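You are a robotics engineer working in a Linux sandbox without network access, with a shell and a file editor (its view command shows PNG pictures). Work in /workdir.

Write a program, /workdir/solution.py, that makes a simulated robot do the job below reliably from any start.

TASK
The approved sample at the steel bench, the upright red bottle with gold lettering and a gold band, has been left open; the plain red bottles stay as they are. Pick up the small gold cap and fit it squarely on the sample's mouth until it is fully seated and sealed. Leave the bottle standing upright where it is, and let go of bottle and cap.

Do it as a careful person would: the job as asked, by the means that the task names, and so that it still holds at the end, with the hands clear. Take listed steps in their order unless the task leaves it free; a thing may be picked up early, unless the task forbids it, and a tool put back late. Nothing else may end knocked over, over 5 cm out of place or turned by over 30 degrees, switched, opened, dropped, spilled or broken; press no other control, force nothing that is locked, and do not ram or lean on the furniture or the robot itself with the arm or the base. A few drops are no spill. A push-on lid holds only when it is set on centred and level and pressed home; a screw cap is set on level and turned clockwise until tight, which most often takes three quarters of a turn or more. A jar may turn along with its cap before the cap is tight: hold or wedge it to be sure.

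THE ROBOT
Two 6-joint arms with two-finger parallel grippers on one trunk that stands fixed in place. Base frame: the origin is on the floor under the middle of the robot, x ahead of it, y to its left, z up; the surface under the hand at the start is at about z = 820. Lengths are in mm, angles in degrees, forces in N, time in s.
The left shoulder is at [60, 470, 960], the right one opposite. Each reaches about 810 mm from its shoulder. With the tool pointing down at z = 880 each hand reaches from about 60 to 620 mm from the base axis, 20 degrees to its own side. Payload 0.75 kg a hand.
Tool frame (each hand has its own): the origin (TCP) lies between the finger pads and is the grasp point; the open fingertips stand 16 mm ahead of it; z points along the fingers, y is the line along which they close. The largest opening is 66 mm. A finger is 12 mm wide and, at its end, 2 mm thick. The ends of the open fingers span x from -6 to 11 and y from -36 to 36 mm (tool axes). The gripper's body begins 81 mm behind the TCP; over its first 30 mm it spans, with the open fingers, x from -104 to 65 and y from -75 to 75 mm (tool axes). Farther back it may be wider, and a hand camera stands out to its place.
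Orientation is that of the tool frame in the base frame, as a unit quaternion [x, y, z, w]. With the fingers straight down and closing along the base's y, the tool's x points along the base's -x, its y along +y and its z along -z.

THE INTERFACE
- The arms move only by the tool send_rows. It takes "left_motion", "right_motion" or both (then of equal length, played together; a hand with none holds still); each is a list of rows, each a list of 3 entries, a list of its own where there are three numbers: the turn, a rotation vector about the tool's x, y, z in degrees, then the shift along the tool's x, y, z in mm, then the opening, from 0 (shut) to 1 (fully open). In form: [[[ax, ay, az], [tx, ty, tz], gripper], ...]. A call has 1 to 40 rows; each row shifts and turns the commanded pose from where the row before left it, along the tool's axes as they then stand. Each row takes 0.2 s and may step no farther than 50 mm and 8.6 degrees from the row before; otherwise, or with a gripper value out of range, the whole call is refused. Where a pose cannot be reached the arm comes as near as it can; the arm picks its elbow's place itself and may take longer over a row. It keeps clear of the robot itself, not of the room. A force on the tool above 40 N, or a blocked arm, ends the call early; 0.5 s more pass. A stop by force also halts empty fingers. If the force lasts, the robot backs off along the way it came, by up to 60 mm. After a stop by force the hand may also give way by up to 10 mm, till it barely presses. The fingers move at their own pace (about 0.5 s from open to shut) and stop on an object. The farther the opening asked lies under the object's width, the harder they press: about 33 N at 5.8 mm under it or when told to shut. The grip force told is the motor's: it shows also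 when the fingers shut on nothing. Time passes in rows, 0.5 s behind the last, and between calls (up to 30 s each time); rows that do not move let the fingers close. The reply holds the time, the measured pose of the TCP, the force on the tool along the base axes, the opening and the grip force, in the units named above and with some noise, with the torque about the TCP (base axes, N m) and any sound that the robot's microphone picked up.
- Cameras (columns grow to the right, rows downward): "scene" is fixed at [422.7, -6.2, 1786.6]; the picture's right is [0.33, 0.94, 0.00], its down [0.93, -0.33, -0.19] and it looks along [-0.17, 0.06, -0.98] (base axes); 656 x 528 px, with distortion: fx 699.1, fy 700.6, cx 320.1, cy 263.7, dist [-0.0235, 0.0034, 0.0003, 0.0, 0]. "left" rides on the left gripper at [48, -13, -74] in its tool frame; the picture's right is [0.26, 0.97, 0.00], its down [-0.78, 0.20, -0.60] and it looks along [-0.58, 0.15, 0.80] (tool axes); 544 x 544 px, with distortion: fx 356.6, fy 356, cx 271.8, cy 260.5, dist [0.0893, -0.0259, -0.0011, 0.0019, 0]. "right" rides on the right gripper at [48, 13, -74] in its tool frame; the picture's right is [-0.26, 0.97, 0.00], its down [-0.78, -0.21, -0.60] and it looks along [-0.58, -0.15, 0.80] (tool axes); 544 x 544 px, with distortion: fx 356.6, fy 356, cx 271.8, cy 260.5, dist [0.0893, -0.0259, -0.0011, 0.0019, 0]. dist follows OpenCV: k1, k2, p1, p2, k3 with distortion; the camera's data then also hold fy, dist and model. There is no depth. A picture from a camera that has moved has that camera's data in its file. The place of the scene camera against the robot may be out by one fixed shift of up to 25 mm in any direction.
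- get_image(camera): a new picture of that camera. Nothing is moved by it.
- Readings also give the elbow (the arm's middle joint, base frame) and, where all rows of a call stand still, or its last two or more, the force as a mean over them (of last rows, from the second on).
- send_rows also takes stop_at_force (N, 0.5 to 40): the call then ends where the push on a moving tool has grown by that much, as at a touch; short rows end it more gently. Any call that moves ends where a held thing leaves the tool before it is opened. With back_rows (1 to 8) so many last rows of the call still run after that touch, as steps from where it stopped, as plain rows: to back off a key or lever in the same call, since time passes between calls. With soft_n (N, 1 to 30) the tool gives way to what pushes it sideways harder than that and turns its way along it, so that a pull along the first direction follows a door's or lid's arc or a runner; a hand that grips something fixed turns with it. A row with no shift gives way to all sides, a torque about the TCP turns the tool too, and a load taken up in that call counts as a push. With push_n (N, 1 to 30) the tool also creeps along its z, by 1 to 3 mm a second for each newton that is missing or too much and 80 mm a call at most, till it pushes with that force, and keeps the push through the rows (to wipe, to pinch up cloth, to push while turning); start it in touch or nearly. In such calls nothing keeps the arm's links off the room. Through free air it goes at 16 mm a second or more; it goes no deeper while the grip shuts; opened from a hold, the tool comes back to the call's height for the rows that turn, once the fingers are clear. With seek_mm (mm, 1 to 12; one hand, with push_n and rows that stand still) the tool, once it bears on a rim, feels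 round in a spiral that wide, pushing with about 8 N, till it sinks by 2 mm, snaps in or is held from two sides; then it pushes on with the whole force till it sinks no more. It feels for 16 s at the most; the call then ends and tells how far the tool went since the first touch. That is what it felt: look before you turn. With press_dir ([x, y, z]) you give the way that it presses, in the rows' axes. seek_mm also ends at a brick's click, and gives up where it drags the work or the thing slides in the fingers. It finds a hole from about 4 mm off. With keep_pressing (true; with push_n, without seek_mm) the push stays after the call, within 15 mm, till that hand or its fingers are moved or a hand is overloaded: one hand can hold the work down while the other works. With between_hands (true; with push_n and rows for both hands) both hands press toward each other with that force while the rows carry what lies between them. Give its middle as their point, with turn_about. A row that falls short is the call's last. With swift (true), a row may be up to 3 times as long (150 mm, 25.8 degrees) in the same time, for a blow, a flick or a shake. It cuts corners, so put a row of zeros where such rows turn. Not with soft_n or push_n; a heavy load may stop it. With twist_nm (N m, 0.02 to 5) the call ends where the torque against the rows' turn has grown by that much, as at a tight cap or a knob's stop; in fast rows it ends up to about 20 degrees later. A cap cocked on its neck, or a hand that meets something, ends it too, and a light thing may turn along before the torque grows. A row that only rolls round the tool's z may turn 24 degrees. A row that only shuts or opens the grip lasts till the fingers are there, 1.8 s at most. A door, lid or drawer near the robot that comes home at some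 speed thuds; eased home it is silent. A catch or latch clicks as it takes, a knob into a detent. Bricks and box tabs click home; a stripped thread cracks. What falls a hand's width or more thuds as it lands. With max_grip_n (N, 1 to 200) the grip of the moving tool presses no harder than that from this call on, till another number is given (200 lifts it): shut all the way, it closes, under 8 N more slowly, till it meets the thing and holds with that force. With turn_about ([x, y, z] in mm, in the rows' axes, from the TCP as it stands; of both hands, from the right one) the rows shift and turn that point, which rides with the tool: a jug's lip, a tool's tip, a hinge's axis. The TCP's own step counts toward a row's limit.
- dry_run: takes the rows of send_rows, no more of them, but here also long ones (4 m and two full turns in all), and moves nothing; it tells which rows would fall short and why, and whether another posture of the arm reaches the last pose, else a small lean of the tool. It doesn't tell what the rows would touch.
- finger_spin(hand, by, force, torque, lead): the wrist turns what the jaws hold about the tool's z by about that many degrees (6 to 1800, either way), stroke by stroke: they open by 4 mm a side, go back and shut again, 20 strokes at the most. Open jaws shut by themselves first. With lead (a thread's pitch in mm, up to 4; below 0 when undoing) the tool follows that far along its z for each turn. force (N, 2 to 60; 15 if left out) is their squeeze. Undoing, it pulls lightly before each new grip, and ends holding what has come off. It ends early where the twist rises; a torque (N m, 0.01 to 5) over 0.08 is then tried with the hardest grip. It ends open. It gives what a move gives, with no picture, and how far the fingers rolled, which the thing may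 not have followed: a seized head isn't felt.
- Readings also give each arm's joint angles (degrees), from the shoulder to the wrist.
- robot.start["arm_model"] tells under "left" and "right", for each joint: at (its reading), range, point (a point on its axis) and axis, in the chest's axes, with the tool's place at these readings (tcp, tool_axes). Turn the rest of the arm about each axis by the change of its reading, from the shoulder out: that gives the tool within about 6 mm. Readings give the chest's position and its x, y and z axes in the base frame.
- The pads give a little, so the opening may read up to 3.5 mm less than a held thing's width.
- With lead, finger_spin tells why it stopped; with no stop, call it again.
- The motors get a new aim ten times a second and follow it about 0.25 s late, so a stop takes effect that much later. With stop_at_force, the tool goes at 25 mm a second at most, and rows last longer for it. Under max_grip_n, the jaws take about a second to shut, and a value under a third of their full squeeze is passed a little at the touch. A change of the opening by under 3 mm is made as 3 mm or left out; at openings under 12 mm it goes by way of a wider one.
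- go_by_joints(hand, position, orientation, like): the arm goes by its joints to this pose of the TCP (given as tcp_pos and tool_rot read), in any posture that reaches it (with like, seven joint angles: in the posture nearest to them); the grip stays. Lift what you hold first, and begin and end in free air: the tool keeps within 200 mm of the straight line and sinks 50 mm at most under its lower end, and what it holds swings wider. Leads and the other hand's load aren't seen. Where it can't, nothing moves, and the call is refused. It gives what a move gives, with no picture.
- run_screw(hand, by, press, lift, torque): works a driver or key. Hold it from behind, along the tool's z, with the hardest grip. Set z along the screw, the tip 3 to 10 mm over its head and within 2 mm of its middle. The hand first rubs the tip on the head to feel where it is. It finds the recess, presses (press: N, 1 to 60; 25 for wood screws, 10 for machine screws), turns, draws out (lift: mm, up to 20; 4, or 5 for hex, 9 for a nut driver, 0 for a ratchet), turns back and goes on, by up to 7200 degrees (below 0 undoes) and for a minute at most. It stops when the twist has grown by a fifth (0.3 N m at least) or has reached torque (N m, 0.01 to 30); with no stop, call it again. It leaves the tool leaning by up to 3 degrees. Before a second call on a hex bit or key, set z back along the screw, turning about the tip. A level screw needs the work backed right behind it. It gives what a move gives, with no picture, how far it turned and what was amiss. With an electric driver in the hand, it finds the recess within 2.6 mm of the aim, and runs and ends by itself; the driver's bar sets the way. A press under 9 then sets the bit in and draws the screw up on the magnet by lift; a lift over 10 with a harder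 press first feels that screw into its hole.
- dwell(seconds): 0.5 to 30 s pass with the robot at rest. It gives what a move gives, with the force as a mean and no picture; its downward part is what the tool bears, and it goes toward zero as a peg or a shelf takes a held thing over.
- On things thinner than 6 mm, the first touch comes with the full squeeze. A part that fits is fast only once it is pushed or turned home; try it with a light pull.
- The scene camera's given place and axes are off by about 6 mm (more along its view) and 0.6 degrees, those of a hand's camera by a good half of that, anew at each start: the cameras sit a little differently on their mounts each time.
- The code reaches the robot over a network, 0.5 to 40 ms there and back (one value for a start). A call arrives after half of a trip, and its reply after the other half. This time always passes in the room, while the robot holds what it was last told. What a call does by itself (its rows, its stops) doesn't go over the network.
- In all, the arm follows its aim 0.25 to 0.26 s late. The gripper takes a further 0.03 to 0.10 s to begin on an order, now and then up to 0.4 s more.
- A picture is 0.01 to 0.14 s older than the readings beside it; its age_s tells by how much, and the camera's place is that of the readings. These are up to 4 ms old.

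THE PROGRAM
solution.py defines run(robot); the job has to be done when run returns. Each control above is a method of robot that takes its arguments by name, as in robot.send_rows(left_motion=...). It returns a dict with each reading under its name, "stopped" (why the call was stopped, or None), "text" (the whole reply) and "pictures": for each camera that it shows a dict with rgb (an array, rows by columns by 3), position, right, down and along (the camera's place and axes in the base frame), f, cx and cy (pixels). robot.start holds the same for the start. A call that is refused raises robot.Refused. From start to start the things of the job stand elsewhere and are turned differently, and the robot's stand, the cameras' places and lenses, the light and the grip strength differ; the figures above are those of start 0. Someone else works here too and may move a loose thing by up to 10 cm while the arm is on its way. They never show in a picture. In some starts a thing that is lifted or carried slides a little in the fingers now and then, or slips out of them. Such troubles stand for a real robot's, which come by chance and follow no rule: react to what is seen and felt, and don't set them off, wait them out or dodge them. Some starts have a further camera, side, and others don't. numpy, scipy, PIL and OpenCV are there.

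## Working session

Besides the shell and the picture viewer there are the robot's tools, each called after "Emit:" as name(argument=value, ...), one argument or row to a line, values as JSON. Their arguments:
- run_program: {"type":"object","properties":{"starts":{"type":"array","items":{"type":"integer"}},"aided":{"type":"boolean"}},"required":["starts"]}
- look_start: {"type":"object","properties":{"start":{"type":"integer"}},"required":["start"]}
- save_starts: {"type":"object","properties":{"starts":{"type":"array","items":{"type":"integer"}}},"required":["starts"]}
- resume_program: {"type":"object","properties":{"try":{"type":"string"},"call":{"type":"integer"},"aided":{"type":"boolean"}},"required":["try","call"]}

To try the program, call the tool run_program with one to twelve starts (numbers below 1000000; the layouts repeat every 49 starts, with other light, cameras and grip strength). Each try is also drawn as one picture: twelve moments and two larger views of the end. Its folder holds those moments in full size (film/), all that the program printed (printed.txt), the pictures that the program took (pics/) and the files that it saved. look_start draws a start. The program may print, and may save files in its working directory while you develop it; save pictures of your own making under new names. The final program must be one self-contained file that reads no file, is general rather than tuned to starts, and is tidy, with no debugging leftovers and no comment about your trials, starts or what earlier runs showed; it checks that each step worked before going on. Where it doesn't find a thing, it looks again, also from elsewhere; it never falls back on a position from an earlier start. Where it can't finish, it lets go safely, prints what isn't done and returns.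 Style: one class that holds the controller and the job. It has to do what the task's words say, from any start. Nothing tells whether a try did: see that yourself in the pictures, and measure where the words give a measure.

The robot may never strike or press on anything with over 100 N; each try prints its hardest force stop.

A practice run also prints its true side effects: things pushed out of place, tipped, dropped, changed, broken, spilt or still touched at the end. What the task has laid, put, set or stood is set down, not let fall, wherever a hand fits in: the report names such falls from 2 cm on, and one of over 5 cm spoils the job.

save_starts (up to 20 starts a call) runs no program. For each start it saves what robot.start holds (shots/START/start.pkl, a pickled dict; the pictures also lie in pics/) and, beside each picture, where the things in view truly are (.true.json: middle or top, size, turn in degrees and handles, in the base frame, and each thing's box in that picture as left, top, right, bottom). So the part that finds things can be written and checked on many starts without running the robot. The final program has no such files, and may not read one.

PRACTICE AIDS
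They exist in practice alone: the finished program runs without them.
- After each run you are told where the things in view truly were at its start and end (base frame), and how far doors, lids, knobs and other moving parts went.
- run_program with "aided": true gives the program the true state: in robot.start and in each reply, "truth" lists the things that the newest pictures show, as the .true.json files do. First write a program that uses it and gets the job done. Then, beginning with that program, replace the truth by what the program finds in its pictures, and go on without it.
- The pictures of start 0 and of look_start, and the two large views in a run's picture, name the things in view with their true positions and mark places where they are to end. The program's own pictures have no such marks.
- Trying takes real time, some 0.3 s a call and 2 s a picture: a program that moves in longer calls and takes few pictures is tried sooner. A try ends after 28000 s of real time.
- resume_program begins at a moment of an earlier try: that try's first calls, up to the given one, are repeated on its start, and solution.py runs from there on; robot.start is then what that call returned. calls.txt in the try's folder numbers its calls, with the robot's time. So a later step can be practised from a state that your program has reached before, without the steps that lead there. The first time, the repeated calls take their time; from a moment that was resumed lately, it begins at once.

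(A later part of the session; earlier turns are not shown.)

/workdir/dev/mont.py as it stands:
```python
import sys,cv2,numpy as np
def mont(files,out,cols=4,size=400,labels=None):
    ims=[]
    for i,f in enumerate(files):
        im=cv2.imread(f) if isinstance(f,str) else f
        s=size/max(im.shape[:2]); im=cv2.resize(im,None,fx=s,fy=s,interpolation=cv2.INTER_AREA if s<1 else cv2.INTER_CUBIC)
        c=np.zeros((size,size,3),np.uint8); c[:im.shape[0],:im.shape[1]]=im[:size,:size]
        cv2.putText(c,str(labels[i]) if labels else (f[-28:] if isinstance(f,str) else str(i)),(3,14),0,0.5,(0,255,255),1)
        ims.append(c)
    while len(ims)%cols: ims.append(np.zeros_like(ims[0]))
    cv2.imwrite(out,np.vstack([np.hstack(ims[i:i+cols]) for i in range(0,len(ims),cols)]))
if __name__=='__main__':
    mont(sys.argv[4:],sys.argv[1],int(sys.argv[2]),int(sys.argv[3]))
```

View /workdir/dev/z.png

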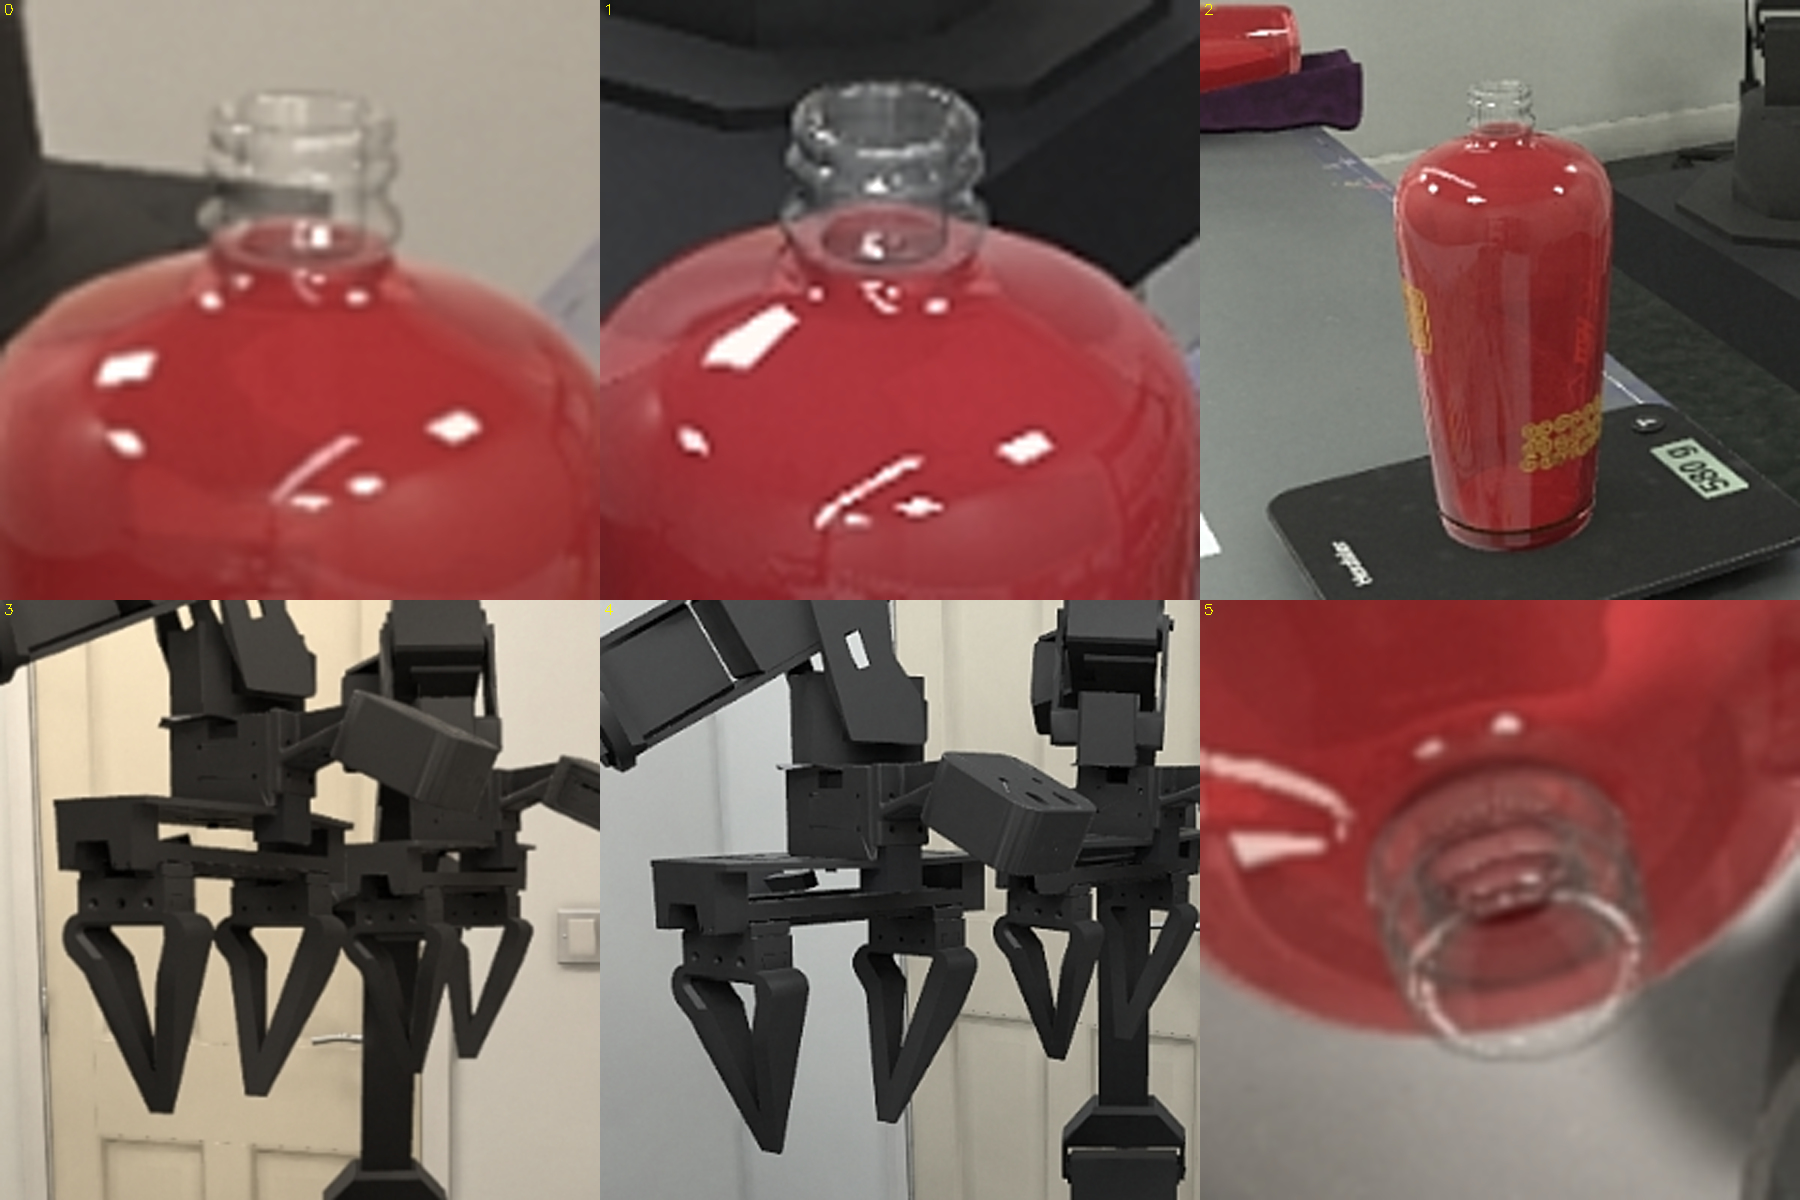

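View /workdir/dev/z2.png

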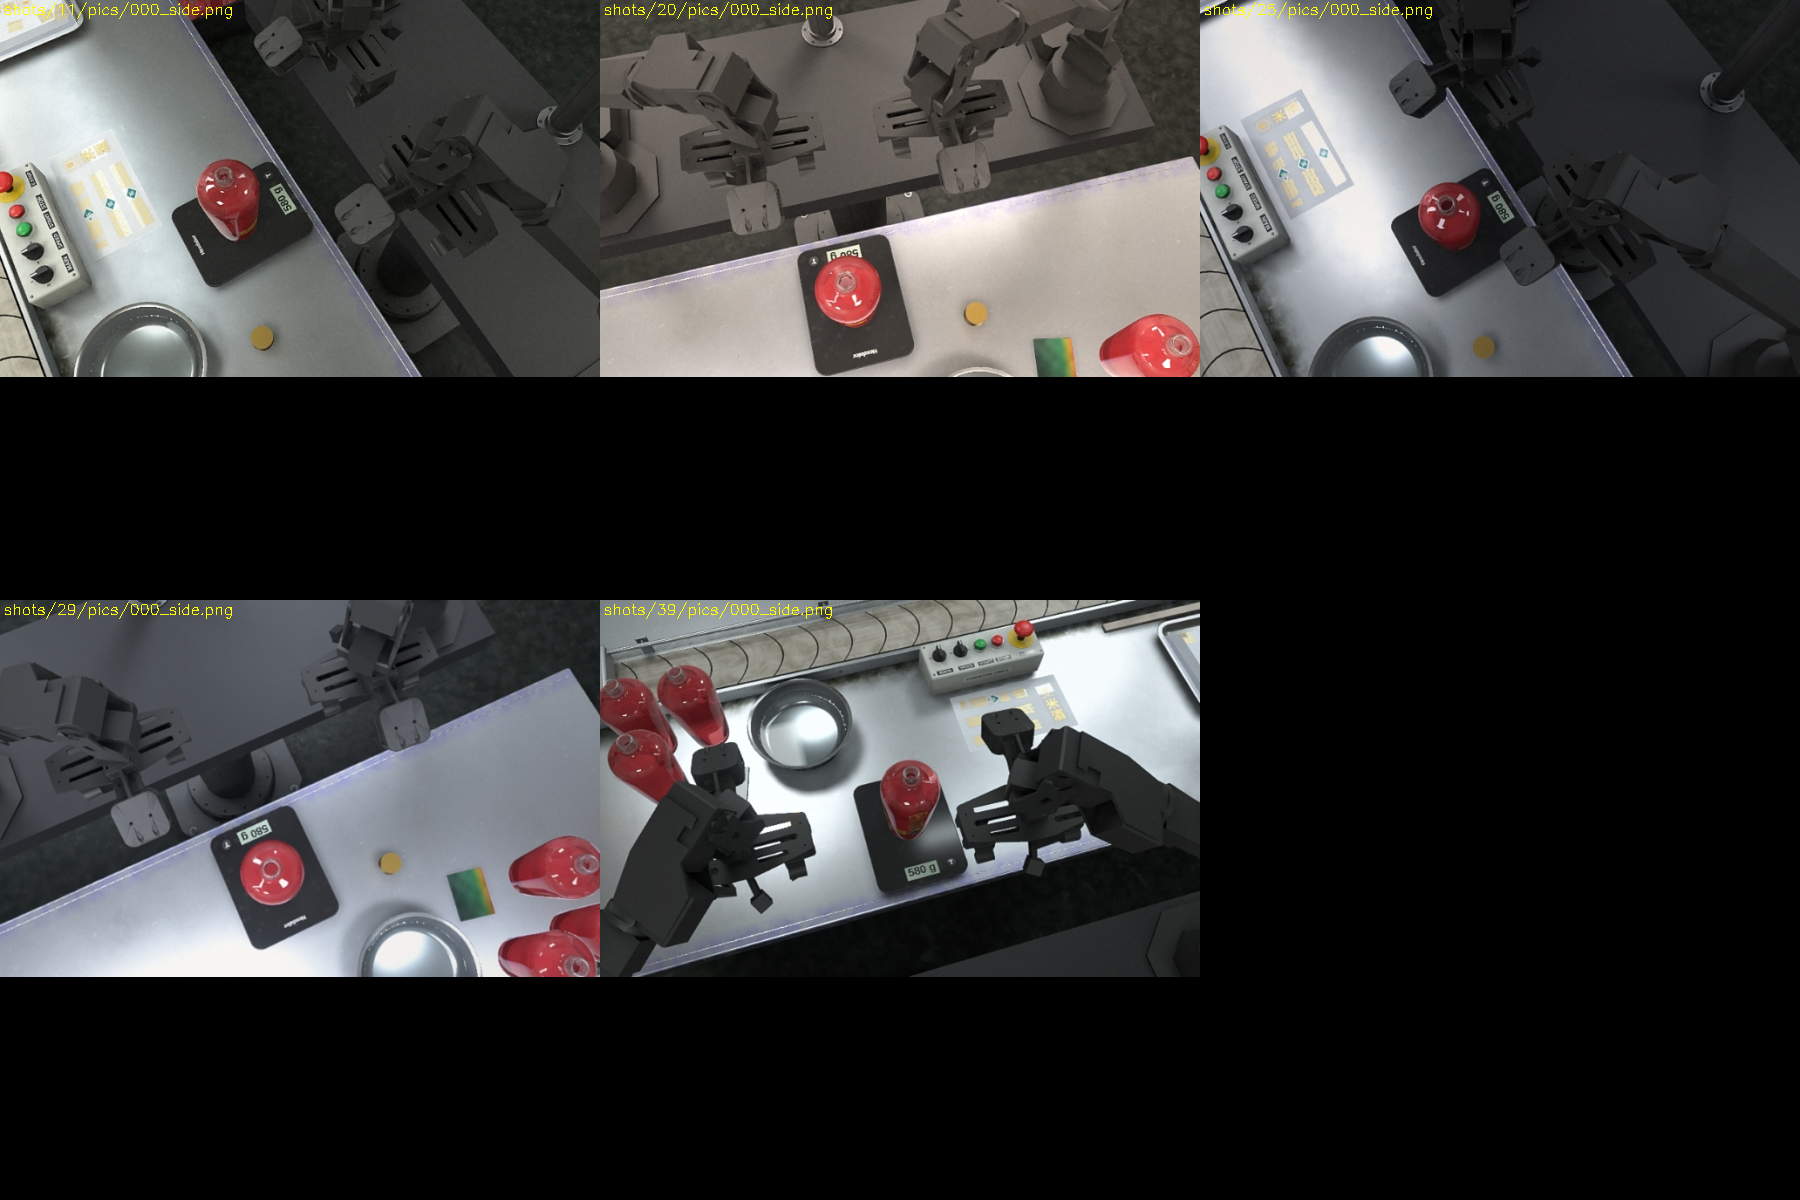

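```bash
cd /workdir && cat > dev/base.py <<'E'
import pickle, time
import numpy as np, cv2
from scipy.spatial.transform import Rotation as Rot
np.set_printoptions(precision=2, suppress=True, linewidth=200)

def lean(az, th):
    """tool axes: fingers lean th deg from straight down toward azimuth az"""
    base = np.array([[-1,0,0],[0,1,0],[0,0,-1.]]).T
    return Rot.from_euler('z',az,degrees=True).as_matrix() @ Rot.from_euler('y',-th,degrees=True).as_matrix() @ base

class X:
    def __init__(s, robot):
        s.r=robot; s.last=robot.start; s.log=[]
        s.g={h:(1.0 if robot.start[h+'_gripper_width']>60 else 0.0) for h in('left','right')}
        s.truth={}
        s.note(robot.start,'start')
    def note(s,rep,tag):
        if 'left_tcp_pos' in rep: s.last=rep
        t=rep.get('truth')
        if t:
            if isinstance(t,dict): t=t.get('things',t)
            for o in t: s.truth[o['name']]=o
        s.log.append((tag,rep)); return rep
    def pose(s,h): return np.array(s.last[h+'_tcp_pos'],float), Rot.from_quat(s.last[h+'_tool_rot']).as_matrix()
    def show(s,h,tag=''):
        l=s.last
        print(tag,'t',l['t'],'p',l[h+'_tcp_pos'],'z',s.pose(h)[1][:,2].round(3),'F',l[h+'_force'],'T',l[h+'_ft_torque'],'w',l[h+'_gripper_width'],l[h+'_grip_force'],'stop',l['stopped'],[ (k,v) for k,v in l.items() if not k.startswith(('left','right','chest')) and k not in('t','stopped','text','pictures','truth','arm_model')])
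    def rows(s,h,dp,dR=None,step=30,astep=7,g=None,hold=0):
        p,R=s.pose(h)
        rv=np.zeros(3) if dR is None else Rot.from_matrix(R.T@dR@R).as_rotvec(degrees=True)
        n=int(max(1,np.ceil(np.linalg.norm(dp)/step),np.ceil(np.linalg.norm(rv)/astep)))
        if g is not None: s.g[h]=g
        out=[]
        for i in range(n):
            Ri=R@Rot.from_rotvec(rv*i/n,degrees=True).as_matrix()
            out.append([(rv/n).tolist(),(Ri.T@np.array(dp,float)/n).tolist(),s.g[h]])
        return out+[[[0,0,0],[0,0,0],s.g[h]]]*hold
    def send(s,h,rows,tag='',**kw):
        return s.note(s.r.send_rows(**{h+'_motion':rows},**kw),tag)
    def go(s,h,p,R=None,it=2,tag='go',**kw):
        for i in range(it):
            p0,R0=s.pose(h)
            s.send(h,s.rows(h,np.array(p)-p0,None if R is None else R@R0.T,**kw),tag)
            s.show(h,f'{tag}{i} err {s.pose(h)[0]-p}')
    def grip(s,h,g,**kw):
        s.send(h,s.rows(h,[0,0,0],g=g,hold=2),'grip',**kw); s.show(h,'grip')
    def pic(s,c,tag='pic'):
        return s.note(s.r.get_image(camera=c),tag)['pictures'][c]
    def tr(s):
        for n in('gold bottle cap','approved sample bottle'):
            print('   ',{k:v for k,v in s.truth[n].items() if k not in('box',)})
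    def save(s): pickle.dump(s.log,open('log.pkl','wb'))
E
cat > dev/e1.py <<'E'
def run(robot):
    x=X(robot)
    try: job(x)
    finally: x.save()
def job(x):
    print(type(x.r.start.get('truth')), [m for m in dir(x.r) if not m.startswith('_')])
    c=np.array(x.truth['gold bottle cap']['centre']); b=np.array(x.truth['approved sample bottle']['centre'])
    R=lean(0,0)
    x.go('left',c+[0,0,150],R,it=3)
    print(x.last['text']); print(x.last.keys(), x.last['pictures'].keys())
    r=x.r.get_image(camera='left'); print(r['text'],r.keys()); x.note(r,'pic')
    x.go('left',c+[0,0,60],R)
    x.pic('left')
    x.go('left',c+[0,0,12],R,step=10)
    x.pic('left')
    x.grip('left',0)
    x.pic('left'); x.tr()
    x.go('left',c+[0,0,60],R,it=1)
    x.pic('left'); x.tr()
    x.go('left',[c[0],c[1],1110],R,it=1)
    x.pic('left'); x.tr()
    x.go('left',[b[0],b[1],1100],R,it=2)
    x.pic('left'); x.tr()
    for i in range(4):
        d=np.array([b[0],b[1],1046+13.5+8])-x.truth['gold bottle cap']['centre']
        x.send('left',x.rows('left',d)); x.show('left',f'servo {d}')
        x.pic('left'); x.tr()
    x.pic('scene')
E
cat dev/base.py dev/e1.py > solution.py
```

```text
(no output)
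```

Emit:
run_program(
  starts=[7],
  aided=true,
)

```text
start 7: the program ran to its end; ended at 18 s after 28 calls; force stops 0; side effects: sample bottle/cap is still touched; picture: runs/004_start7/film.png
truly, at the start (base frame, mm): approved sample bottle middle [340.0, 96.0, 942.0], turned -90.0 degrees; gold bottle cap middle [400.0, 296.0, 833.0], turned -90.0 degrees; bench scale middle [330.0, 96.0, 829.0], turned -90.0 degrees; plain red bottle middle [525.0, 516.0, 924.0], turned -10.0 degrees; bench scale tare button middle [244.0, 41.0, 839.0], slid to -0.0 (shut 0.0, open 2.0); green rubber squeegee middle [510.0, 406.0, 822.0], turned -102.0 degrees; square gold decal middle [441.0, -674.0, 829.0], its own corners [[431.0, -654.0, 833.0], [421.0, -684.0, 827.0], [452.0, -693.0, 826.0], [461.0, -663.0, 831.0]], 100% lying open; square gold decal middle [436.0, -693.0, 827.0], its own corners [[427.0, -672.0, 829.0], [414.0, -701.0, 826.0], [444.0, -714.0, 825.0], [457.0, -685.0, 828.0]], 100% lying open; steel water bowl middle [585.0, 246.0, 850.0], turned -90.0 degrees; gold name decal middle [526.0, -322.0, 820.0], its own corners [[476.0, -307.0, 820.0], [478.0, -343.0, 820.0], [576.0, -337.0, 820.0], [574.0, -301.0, 820.0]], 100% lying open; plain red bottle middle [640.0, 426.0, 924.0], turned -90.0 degrees; clear film sheet middle [514.0, -677.0, 830.0], its own corners [[422.0, -610.0, 842.0], [422.0, -747.0, 825.0], [601.0, -736.0, 825.0], [612.0, -614.0, 841.0]], 100% lying open
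truly, at the end (base frame, mm): approved sample bottle middle [340.0, 96.0, 942.0], turned -90.0 degrees; gold bottle cap middle [340.0, 97.0, 1072.0], turned -99.0 degrees; bench scale middle [330.0, 96.0, 829.0], turned -90.0 degrees; bench scale tare button middle [244.0, 41.0, 839.0], slid to -0.0 (shut 0.0, open 2.0); steel water bowl middle [585.0, 246.0, 850.0], turned -90.0 degrees; square gold decal middle [441.0, -674.0, 829.0], its own corners [[431.0, -654.0, 833.0], [421.0, -684.0, 827.0], [452.0, -693.0, 826.0], [461.0, -663.0, 831.0]], 100% lying open; square gold decal middle [436.0, -693.0, 827.0], its own corners [[427.0, -672.0, 829.0], [414.0, -701.0, 826.0], [444.0, -714.0, 825.0], [457.0, -685.0, 828.0]], 100% lying open; gold band decal middle [483.0, -205.0, 820.0], its own corners [[467.0, -130.0, 820.0], [473.0, -280.0, 820.0], [499.0, -280.0, 820.0], [493.0, -130.0, 820.0]], 100% lying open; gold name decal middle [526.0, -322.0, 820.0], its own corners [[476.0, -307.0, 820.0], [478.0, -343.0, 820.0], [576.0, -337.0, 820.0], [574.0, -301.0, 820.0]], 100% lying open; green rubber squeegee middle [510.0, 406.0, 822.0], turned -102.0 degrees; clear film sheet middle [514.0, -677.0, 830.0], its own corners [[422.0, -610.0, 842.0], [422.0, -747.0, 825.0], [601.0, -736.0, 825.0], [612.0, -614.0, 841.0]], 100% lying open; gold band decal middle [526.0, -205.0, 820.0], its own corners [[513.0, -130.0, 820.0], [513.0, -280.0, 820.0], [539.0, -280.0, 820.0], [539.0, -130.0, 820.0]], 100% lying open
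truly, parts that move: bench scale tare button slides from 0 (shut) to 2 (open) mm: -0 at the start, -0 to -0 on the way, -0 at the end; water spray trigger turns from 0 (shut) to 20 (open) degrees: -0 at the start, -0 to -0 on the way, -0 at the end
, 942.0], 'size': [97.0, 97.0, 208.0], 'yaw': -90.0, 'tilt': 0, 'foot_top_z': [838.0, 1046.0]}
go0 err [-2.   2.  10.2] t 14.0 p [338.0, 98.0, 1110.2] z [ 0.02 -0.01 -1.  ] F [-15.9, 21.2, -16.6] T [-0.31, -0.14, -0.08] w 35.4 26.9 stop None []
go1 err [-1.1 -2.8  0.5] t 14.8 p [338.9, 93.2, 1100.5] z [ 0.    0.01 -1.  ] F [-15.0, 18.9, -13.7] T [-0.2, -0.26, -0.03] w 35.4 27.6 stop None []
    {'name': 'gold bottle cap', 'centre': [338.0, 95.0, 1090.0], 'size': [37.0, 37.0, 27.0], 'yaw': -100.0, 'tilt': 0, 'foot_top_z': [1076.0, 1104.0]}
    {'name': 'approved sample bottle', 'centre': [340.0, 96.0, 942.0], 'size': [97.0, 97.0, 208.0], 'yaw': -90.0, 'tilt': 0, 'foot_top_z': [838.0, 1046.0]}
servo [  2.    1.  -22.5] t 15.6 p [342.7, 91.6, 1069.7] z [-0.01  0.02 -1.  ] F [15.3, -22.1, 15.1] T [0.33, 0.22, 0.05] w 35.5 26.9 stop None []
    {'name': 'gold bottle cap', 'centre': [341.0, 93.0, 1059.0], 'size': [37.0, 37.0, 27.0], 'yaw': -99.0, 'tilt': 1, 'foot_top_z': [1046.0, 1073.0]}
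    {'name': 'approved sample bottle', 'centre': [340.0, 96.0, 942.0], 'size': [97.0, 97.0, 208.0], 'yaw': -90.0, 'tilt': 0, 'foot_top_z': [838.0, 1046.0]}
servo [-1.   3.   8.5] t 16.3 p [341.3, 94.7, 1069.9] z [-0.02  0.03 -1.  ] F [-4.6, 4.8, -10.3] T [-0.33, -0.26, 0.08] w 35.4 27.2 stop None []
    {'name': 'gold bottle cap', 'centre': [340.0, 96.0, 1060.0], 'size': [37.0, 37.0, 27.0], 'yaw': -99.0, 'tilt': 1, 'foot_top_z': [1046.0, 1074.0]}
    {'name': 'approved sample bottle', 'centre': [340.0, 96.0, 942.0], 'size': [97.0, 97.0, 208.0], 'yaw': -90.0, 'tilt': 0, 'foot_top_z': [838.0, 1046.0]}
servo [0.  0.  7.5] t 17.1 p [341.2, 96.0, 1081.4] z [-0.01  0.03 -1.  ] F [-7.2, 8.8, -11.2] T [-0.32, -0.31, 0.02] w 35.4 26.8 stop None []
    {'name': 'gold bottle cap', 'centre': [340.0, 97.0, 1071.0], 'size': [37.0, 37.0, 27.0], 'yaw': -99.0, 'tilt': 1, 'foot_top_z': [1057.0, 1085.0]}
    {'name': 'approved sample bottle', 'centre': [340.0, 96.0, 942.0], 'size': [97.0, 97.0, 208.0], 'yaw': -90.0, 'tilt': 0, 'foot_top_z': [838.0, 1046.0]}
servo [ 0.  -1.  -3.5] t 17.9 p [341.2, 95.6, 1082.6] z [-0.01  0.02 -1.  ] F [4.3, -6.5, 3.7] T [0.34, 0.22, 0.05] w 35.4 26.7 stop None []
    {'name': 'gold bottle cap', 'centre': [340.0, 97.0, 1072.0], 'size': [37.0, 37.0, 27.0], 'yaw': -99.0, 'tilt': 1, 'foot_top_z': [1058.0, 1086.0]}
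    {'name': 'approved sample bottle', 'centre': [340.0, 96.0, 942.0], 'size': [97.0, 97.0, 208.0], 'yaw': -90.0, 'tilt': 0, 'foot_top_z': [838.0, 1046.0]}
```

```bash
cd /workdir && ls runs/004_start7 runs/004_start7/*/ | head -60; head -c 5000 runs/004_start7/printed.txt; cat runs/004_start7/calls.txt | head -20
```

```text
runs/004_start7:
calls.txt
film
film.png
log.pkl
pics
printed.txt
solution.py

runs/004_start7/film/:
00_0s.png
01_0s.png
02_5s.png
03_5s.png
04_12s.png
05_12s.png
06_17s.png
07_17s.png
08_18s.png
09_18s.png
10_18s.png
11_18s.png

runs/004_start7/pics/:
000_left.json
000_left.png
000_right.json
000_right.png
000_scene.json
000_scene.png
004_left.json
004_left.png
008_left.json
008_left.png
011_left.json
011_left.png
013_left.json
013_left.png
015_left.json
015_left.png
018_left.json
018_left.png
021_left.json
021_left.png
023_left.json
023_left.png
025_left.json
025_left.png
028_left.json
028_left.png
030_left.json
030_left.png
031_scene.json
031_scene.png
<class 'list'> ['Refused', 'start']
go0 err [ 0.1 -1.1  7.8] t 2.0 p [400.1, 294.9, 990.8] z [ 0.01 -0.01 -1.  ] F [2.0, -1.8, 7.2] T [0.25, 0.33, 0.05] w 66.0 0.1 stop None []
go1 err [-0.2 -0.1 -0.6] t 2.7 p [399.8, 295.9, 982.4] z [ 0.01 -0.01 -1.  ] F [1.9, -1.1, 6.7] T [0.27, 0.34, 0.02] w 66.0 0.1 stop None []
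go2 err [-1.7  0.9 -4.5] t 3.4 p [398.3, 296.9, 978.5] z [-0.01  0.01 -1.  ] F [-10.8, 4.3, -4.0] T [-0.25, -0.39, -0.04] w 66.0 0.1 stop None []
t: 3.4
left_tcp_pos: [398.3, 296.9, 978.5]
left_tool_rot: [-0.001, 1.0, 0.003, -0.004]
left_force: [-10.8, 4.3, -4.0]
left_ft_torque: [-0.25, -0.39, -0.04]
left_gripper_width: 66.0
left_grip_force: 0.1
left_joint angles: [27.1, 6.2, 0.0, 98.0, 0.0, 76.4, 27.2]
left_elbow: [141.1, 428.1, 1252.1]
right_tcp_pos: [300.3, -470.0, 1157.9]
right_tool_rot: [-0.002, 1.0, -0.001, -0.003]
right_force: [-1.9, 0.3, -0.8]
right_ft_torque: [0.01, 0.04, -0.04]
right_gripper_width: 66.0
right_grip_force: 0.1
right_joint angles: [0.1, -19.3, 0.0, 90.9, -0.1, 108.8, -0.2]
right_elbow: [17.3, -470.2, 1262.8]
left joints allow a turn about the tool's z of: [200.0, -140.0]
chest position: [0.0, 0.1, 960.0]
chest axes: [[1.0, 0.0, 0.0], [0.0, 1.0, 0.0], [0.0, 0.0, 1.0]]
dict_keys(['stopped', 'text', 't', 'left_tcp_pos', 'left_tool_rot', 'left_force', 'left_ft_torque', 'left_gripper_width', 'left_grip_force', 'left_joint angles', 'left_elbow', 'right_tcp_pos', 'right_tool_rot', 'right_force', 'right_ft_torque', 'right_gripper_width', 'right_grip_force', 'right_joint angles', 'right_elbow', "left joints allow a turn about the tool's z of", 'chest position', 'chest axes', 'truth', 'pictures']) dict_keys([])
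taken dict_keys(['stopped', 'text', 'taken', 'truth', 'pictures'])
go0 err [ 3.1 -1.6  4.6] t 4.5 p [403.1, 294.4, 897.6] z [ 0. -0. -1.] F [2.8, -2.4, 6.1] T [0.25, 0.26, 0.02] w 66.0 0.1 stop None []
go1 err [ 0.   0.3 -1.7] t 5.2 p [400.0, 296.3, 891.3] z [ 0.  0. -1.] F [4.2, -2.6, 7.3] T [0.27, 0.38, -0.05] w 66.0 0.0 stop None []
go0 err [0.4 0.  0.5] t 6.8 p [400.4, 296.0, 845.5] z [ 0. -0. -1.] F [3.2, -1.7, 7.0] T [0.23, 0.34, -0.05] w 66.0 0.1 stop None []
go1 err [ 0.1  0.1 -0.4] t 7.5 p [400.1, 296.1, 844.6] z [ 0. -0. -1.] F [0.3, -0.4, 5.1] T [0.05, 0.1, 0.03] w 66.0 0.1 stop None []
grip t 9.0 p [400.0, 296.1, 844.2] z [-0. -0. -1.] F [-1.1, 0.5, 3.9] T [-0.09, -0.22, 0.05] w 36.0 26.8 stop None []
    {'name': 'gold bottle cap', 'centre': [400.0, 296.0, 834.0], 'size': [37.0, 37.0, 27.0], 'yaw': -90.0, 'tilt': 0, 'foot_top_z': [820.0, 847.0]}
    {'name': 'approved sample bottle', 'centre': [340.0, 96.0, 942.0], 'size': [97.0, 97.0, 208.0], 'yaw': -90.0, 'tilt': 0, 'foot_top_z': [838.0, 1046.0]}
go0 err [ -6.4   3.2 -17.7] t 9.9 p [393.6, 299.2, 875.3] z [-0.04  0.02 -1.  ] F [-1.8, 1.7, -10.3] T [-0.2, -0.32, 0.0] w 36.0 26.9 stop None []
    {'name': 'gold bottle cap', 'centre': [393.0, 299.0, 865.0], 'size': [37.0, 37.0, 27.0], 'yaw': -90.0, 'tilt': 2, 'foot_top_z': [851.0, 879.0]}
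    {'name': 'approved sample bottle', 'centre': [340.0, 96.0, 942.0], 'size': [97.0, 97.0, 208.0], 'yaw': -90.0, 'tilt': 0, 'foot_top_z': [838.0, 1046.0]}
go0 err [-0.9 -0.5  3.4] t 12.1 p [399.1, 295.5, 1113.4] z [ 0.01 -0.   -1.  ] F [-5.2, 3.8, -11.1] T [-0.16, -0.33, 0.0] w 36.0 26.7 stop None []
    {'name': 'gold bottle cap', 'centre': [398.0, 295.0, 1103.0], 'size': [37.0, 37.0, 27.0], 'yaw': -91.0, 'tilt': 1, 'foot_top_z': [1089.0, 1117.0]}
    {'name': 'approved sample bottle', 'centre': [340.0, 96.0, 942.0], 'size': [97.0, 97.0, 208.0], 'yaw': -90.0, 'tilt': 0, 'foot_top_z': [838.0, 1046.0]}
go0 err [-2.   2.  10.2] t 14.0 p [338.0, 98.0, 1110.2] z [ 0.02 -0.01 -1.  ] F [-15.9, 21.2, -16.6] T [-0.31, -0.14, -0.08] w 35.4 26.9 stop None []
go1 err [-1.1 -2.8  0.5] t 14.8 p [338.9, 93.2, 1100.5] z [ 0.    0.01 -1.  ] F [-15.0, 18.9, -13.7] T [-0.2, -0.26, -0.03] w 35.4 27.6 stop None []
    {'name': 'gold bottle cap', 'centre': [338.0, 95.0, 1090.0], 'size': [37.0, 37.0, 27.0], 'yaw': -100.0, 'tilt': 0, 'foot_top_z': [1076.0, 1104.0]}
    {'name': 'approved sample bottle', 'centre': [340.0, 96.0, 942.0], 'size': [97.0, 97.0, 208.0], 'yaw': -90.0, 'tilt': 0, 'foot_top_z': [838.0, 1046.0]}
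servo [  2.    1.  -22.5] t 15.6 p [342.7, 91.6, 1069.7] z [-0.01  0.02 -1.  ] F [15.3, -22.1, 15.1] T [0.33, 0.22, 0.05] w 35.5 26.9 stop None []
    {'name': 'gold bottle cap', 'centre': [341.0, 93.0, 1059.0], 'size': [37.0, 37.0, 27.0], 'yaw': -99.0, 'tilt': 1, 'foot_top_z': [1046.0, 1073.0]}
    {'name': 'approved sample bottle', 'centre': [340.0, 96.0, 942.0], 'size': [97.0, 97.0, 208.0], 'yaw': -90.0, 'tilt': 0, 'foot_top_z': [838.0, 1046.0]}
servo [-1.   3.   8.5] t 16.3 p [341.3, 94.7, 1069.9] z [-0.02  0.03 -1.  ] F [-4.6, 4.8, -10.3] T [-0.33, -0.26, 0.08] w 35.4 27.2 stop None []
    {'name': 'gold bottle cap', 'centre': [340.0, 96.0, 1060.0], 'size': [37.0, 37.0, 27.0], 'yaw': -99.0, 'tilt': 1, 'foot_top_z': [1046.0, 1074.0]}
    {'name': 'approved sample bottle', 'centre': 1 2.0 s send_rows
2 2.7 s send_rows
3 3.4 s send_rows
4 3.4 s get_image
5 4.5 s send_rows
6 5.2 s send_rows
7 5.2 s get_image
8 6.8 s send_rows
9 7.5 s send_rows
10 7.5 s get_image
11 9.0 s send_rows
12 9.0 s get_image
13 9.9 s send_rows
14 10.0 s get_image
15 12.1 s send_rows
16 12.1 s get_image
17 14.0 s send_rows
18 14.8 s send_rows
19 14.8 s get_image
20 15.6 s send_rows
```

View /workdir/runs/004_start7/film.png

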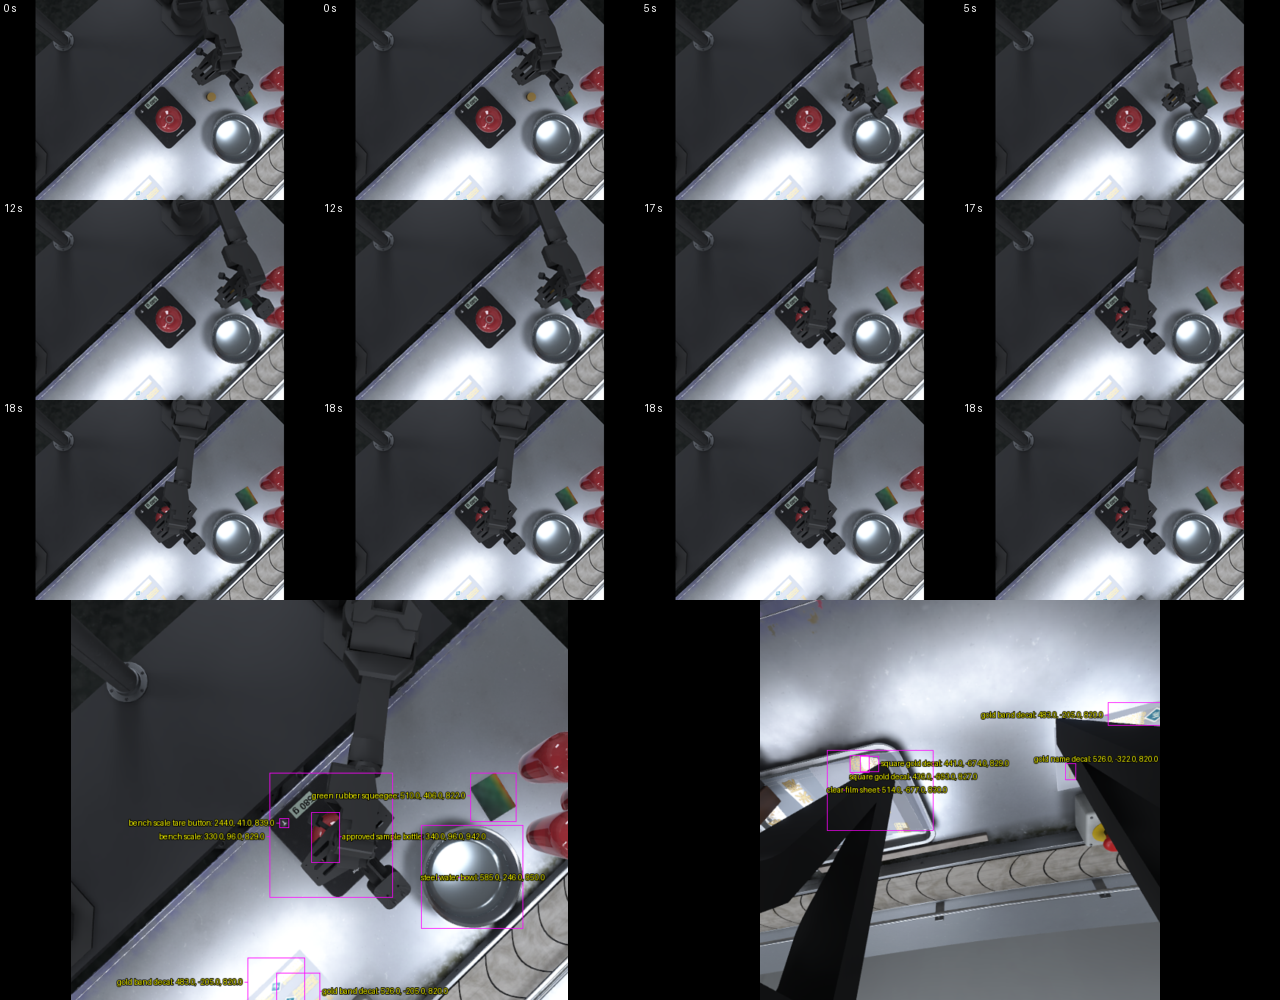

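```bash
cd /workdir && python3 dev/mont.py dev/m1.png 3 544 runs/004_start7/pics/0{04,08,11,13,15,18,21,25,30}_left.png
```

```text
(no output)
```

View /workdir/dev/m1.png

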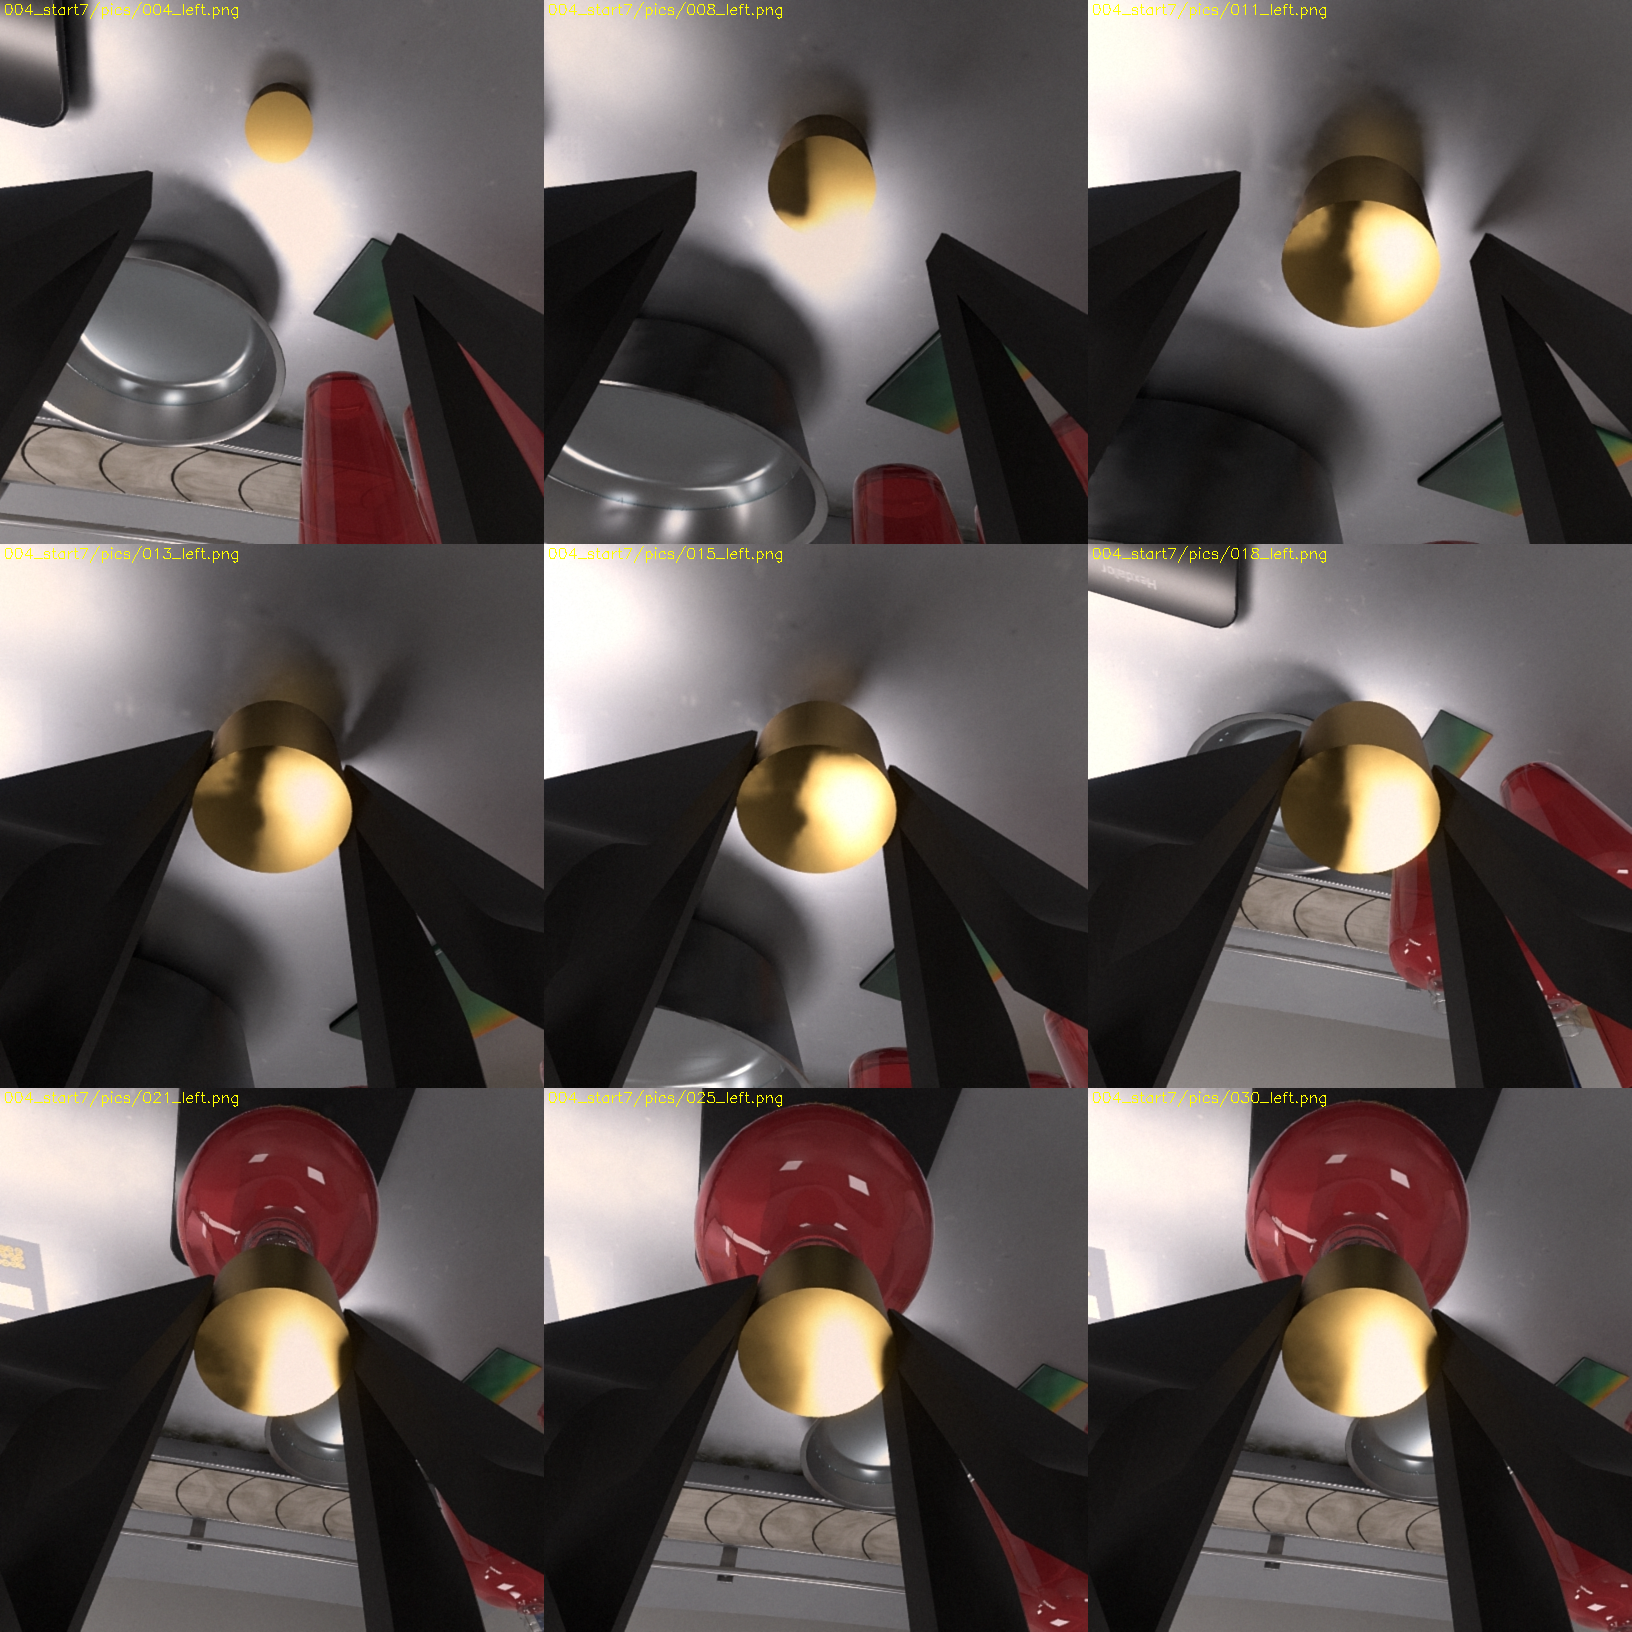

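```bash
cd /workdir && cat > dev/e2.py <<'E'
def run(robot):
    x=X(robot)
    try: job(x)
    finally: x.save()
def st(x,h,tag):
    l=x.last;c=x.truth['gold bottle cap'];b=x.truth['approved sample bottle']
    extra=[ln for ln in l['text'].split('\n') if not ln.startswith(('t:','left_','right_','chest','left joints'))]
    print(tag,l[h+'_tcp_pos'],'F',l[h+'_force'],'T',l[h+'_ft_torque'],'w',l[h+'_gripper_width'],'cap',c['centre'],c['tilt'],c['yaw'],'bot',b['centre'],b['tilt'],b['yaw'],l['stopped'],extra)
def job(x):
    x.g['left']=0
    for i in range(24):
        x.send('left',x.rows('left',[0,0,-3])); st(x,'left',f'down{i}')
        if i%4==3: x.pic('scene')
        if x.last['stopped']: break
    x.pic('left'); x.pic('scene')
    for i in range(12):
        x.send('left',x.rows('left',[0,0,5])); st(x,'left',f'up{i}')
    x.pic('left'); x.pic('scene')
E
cat dev/base.py dev/e2.py > solution.py
```

```text
(no output)
```

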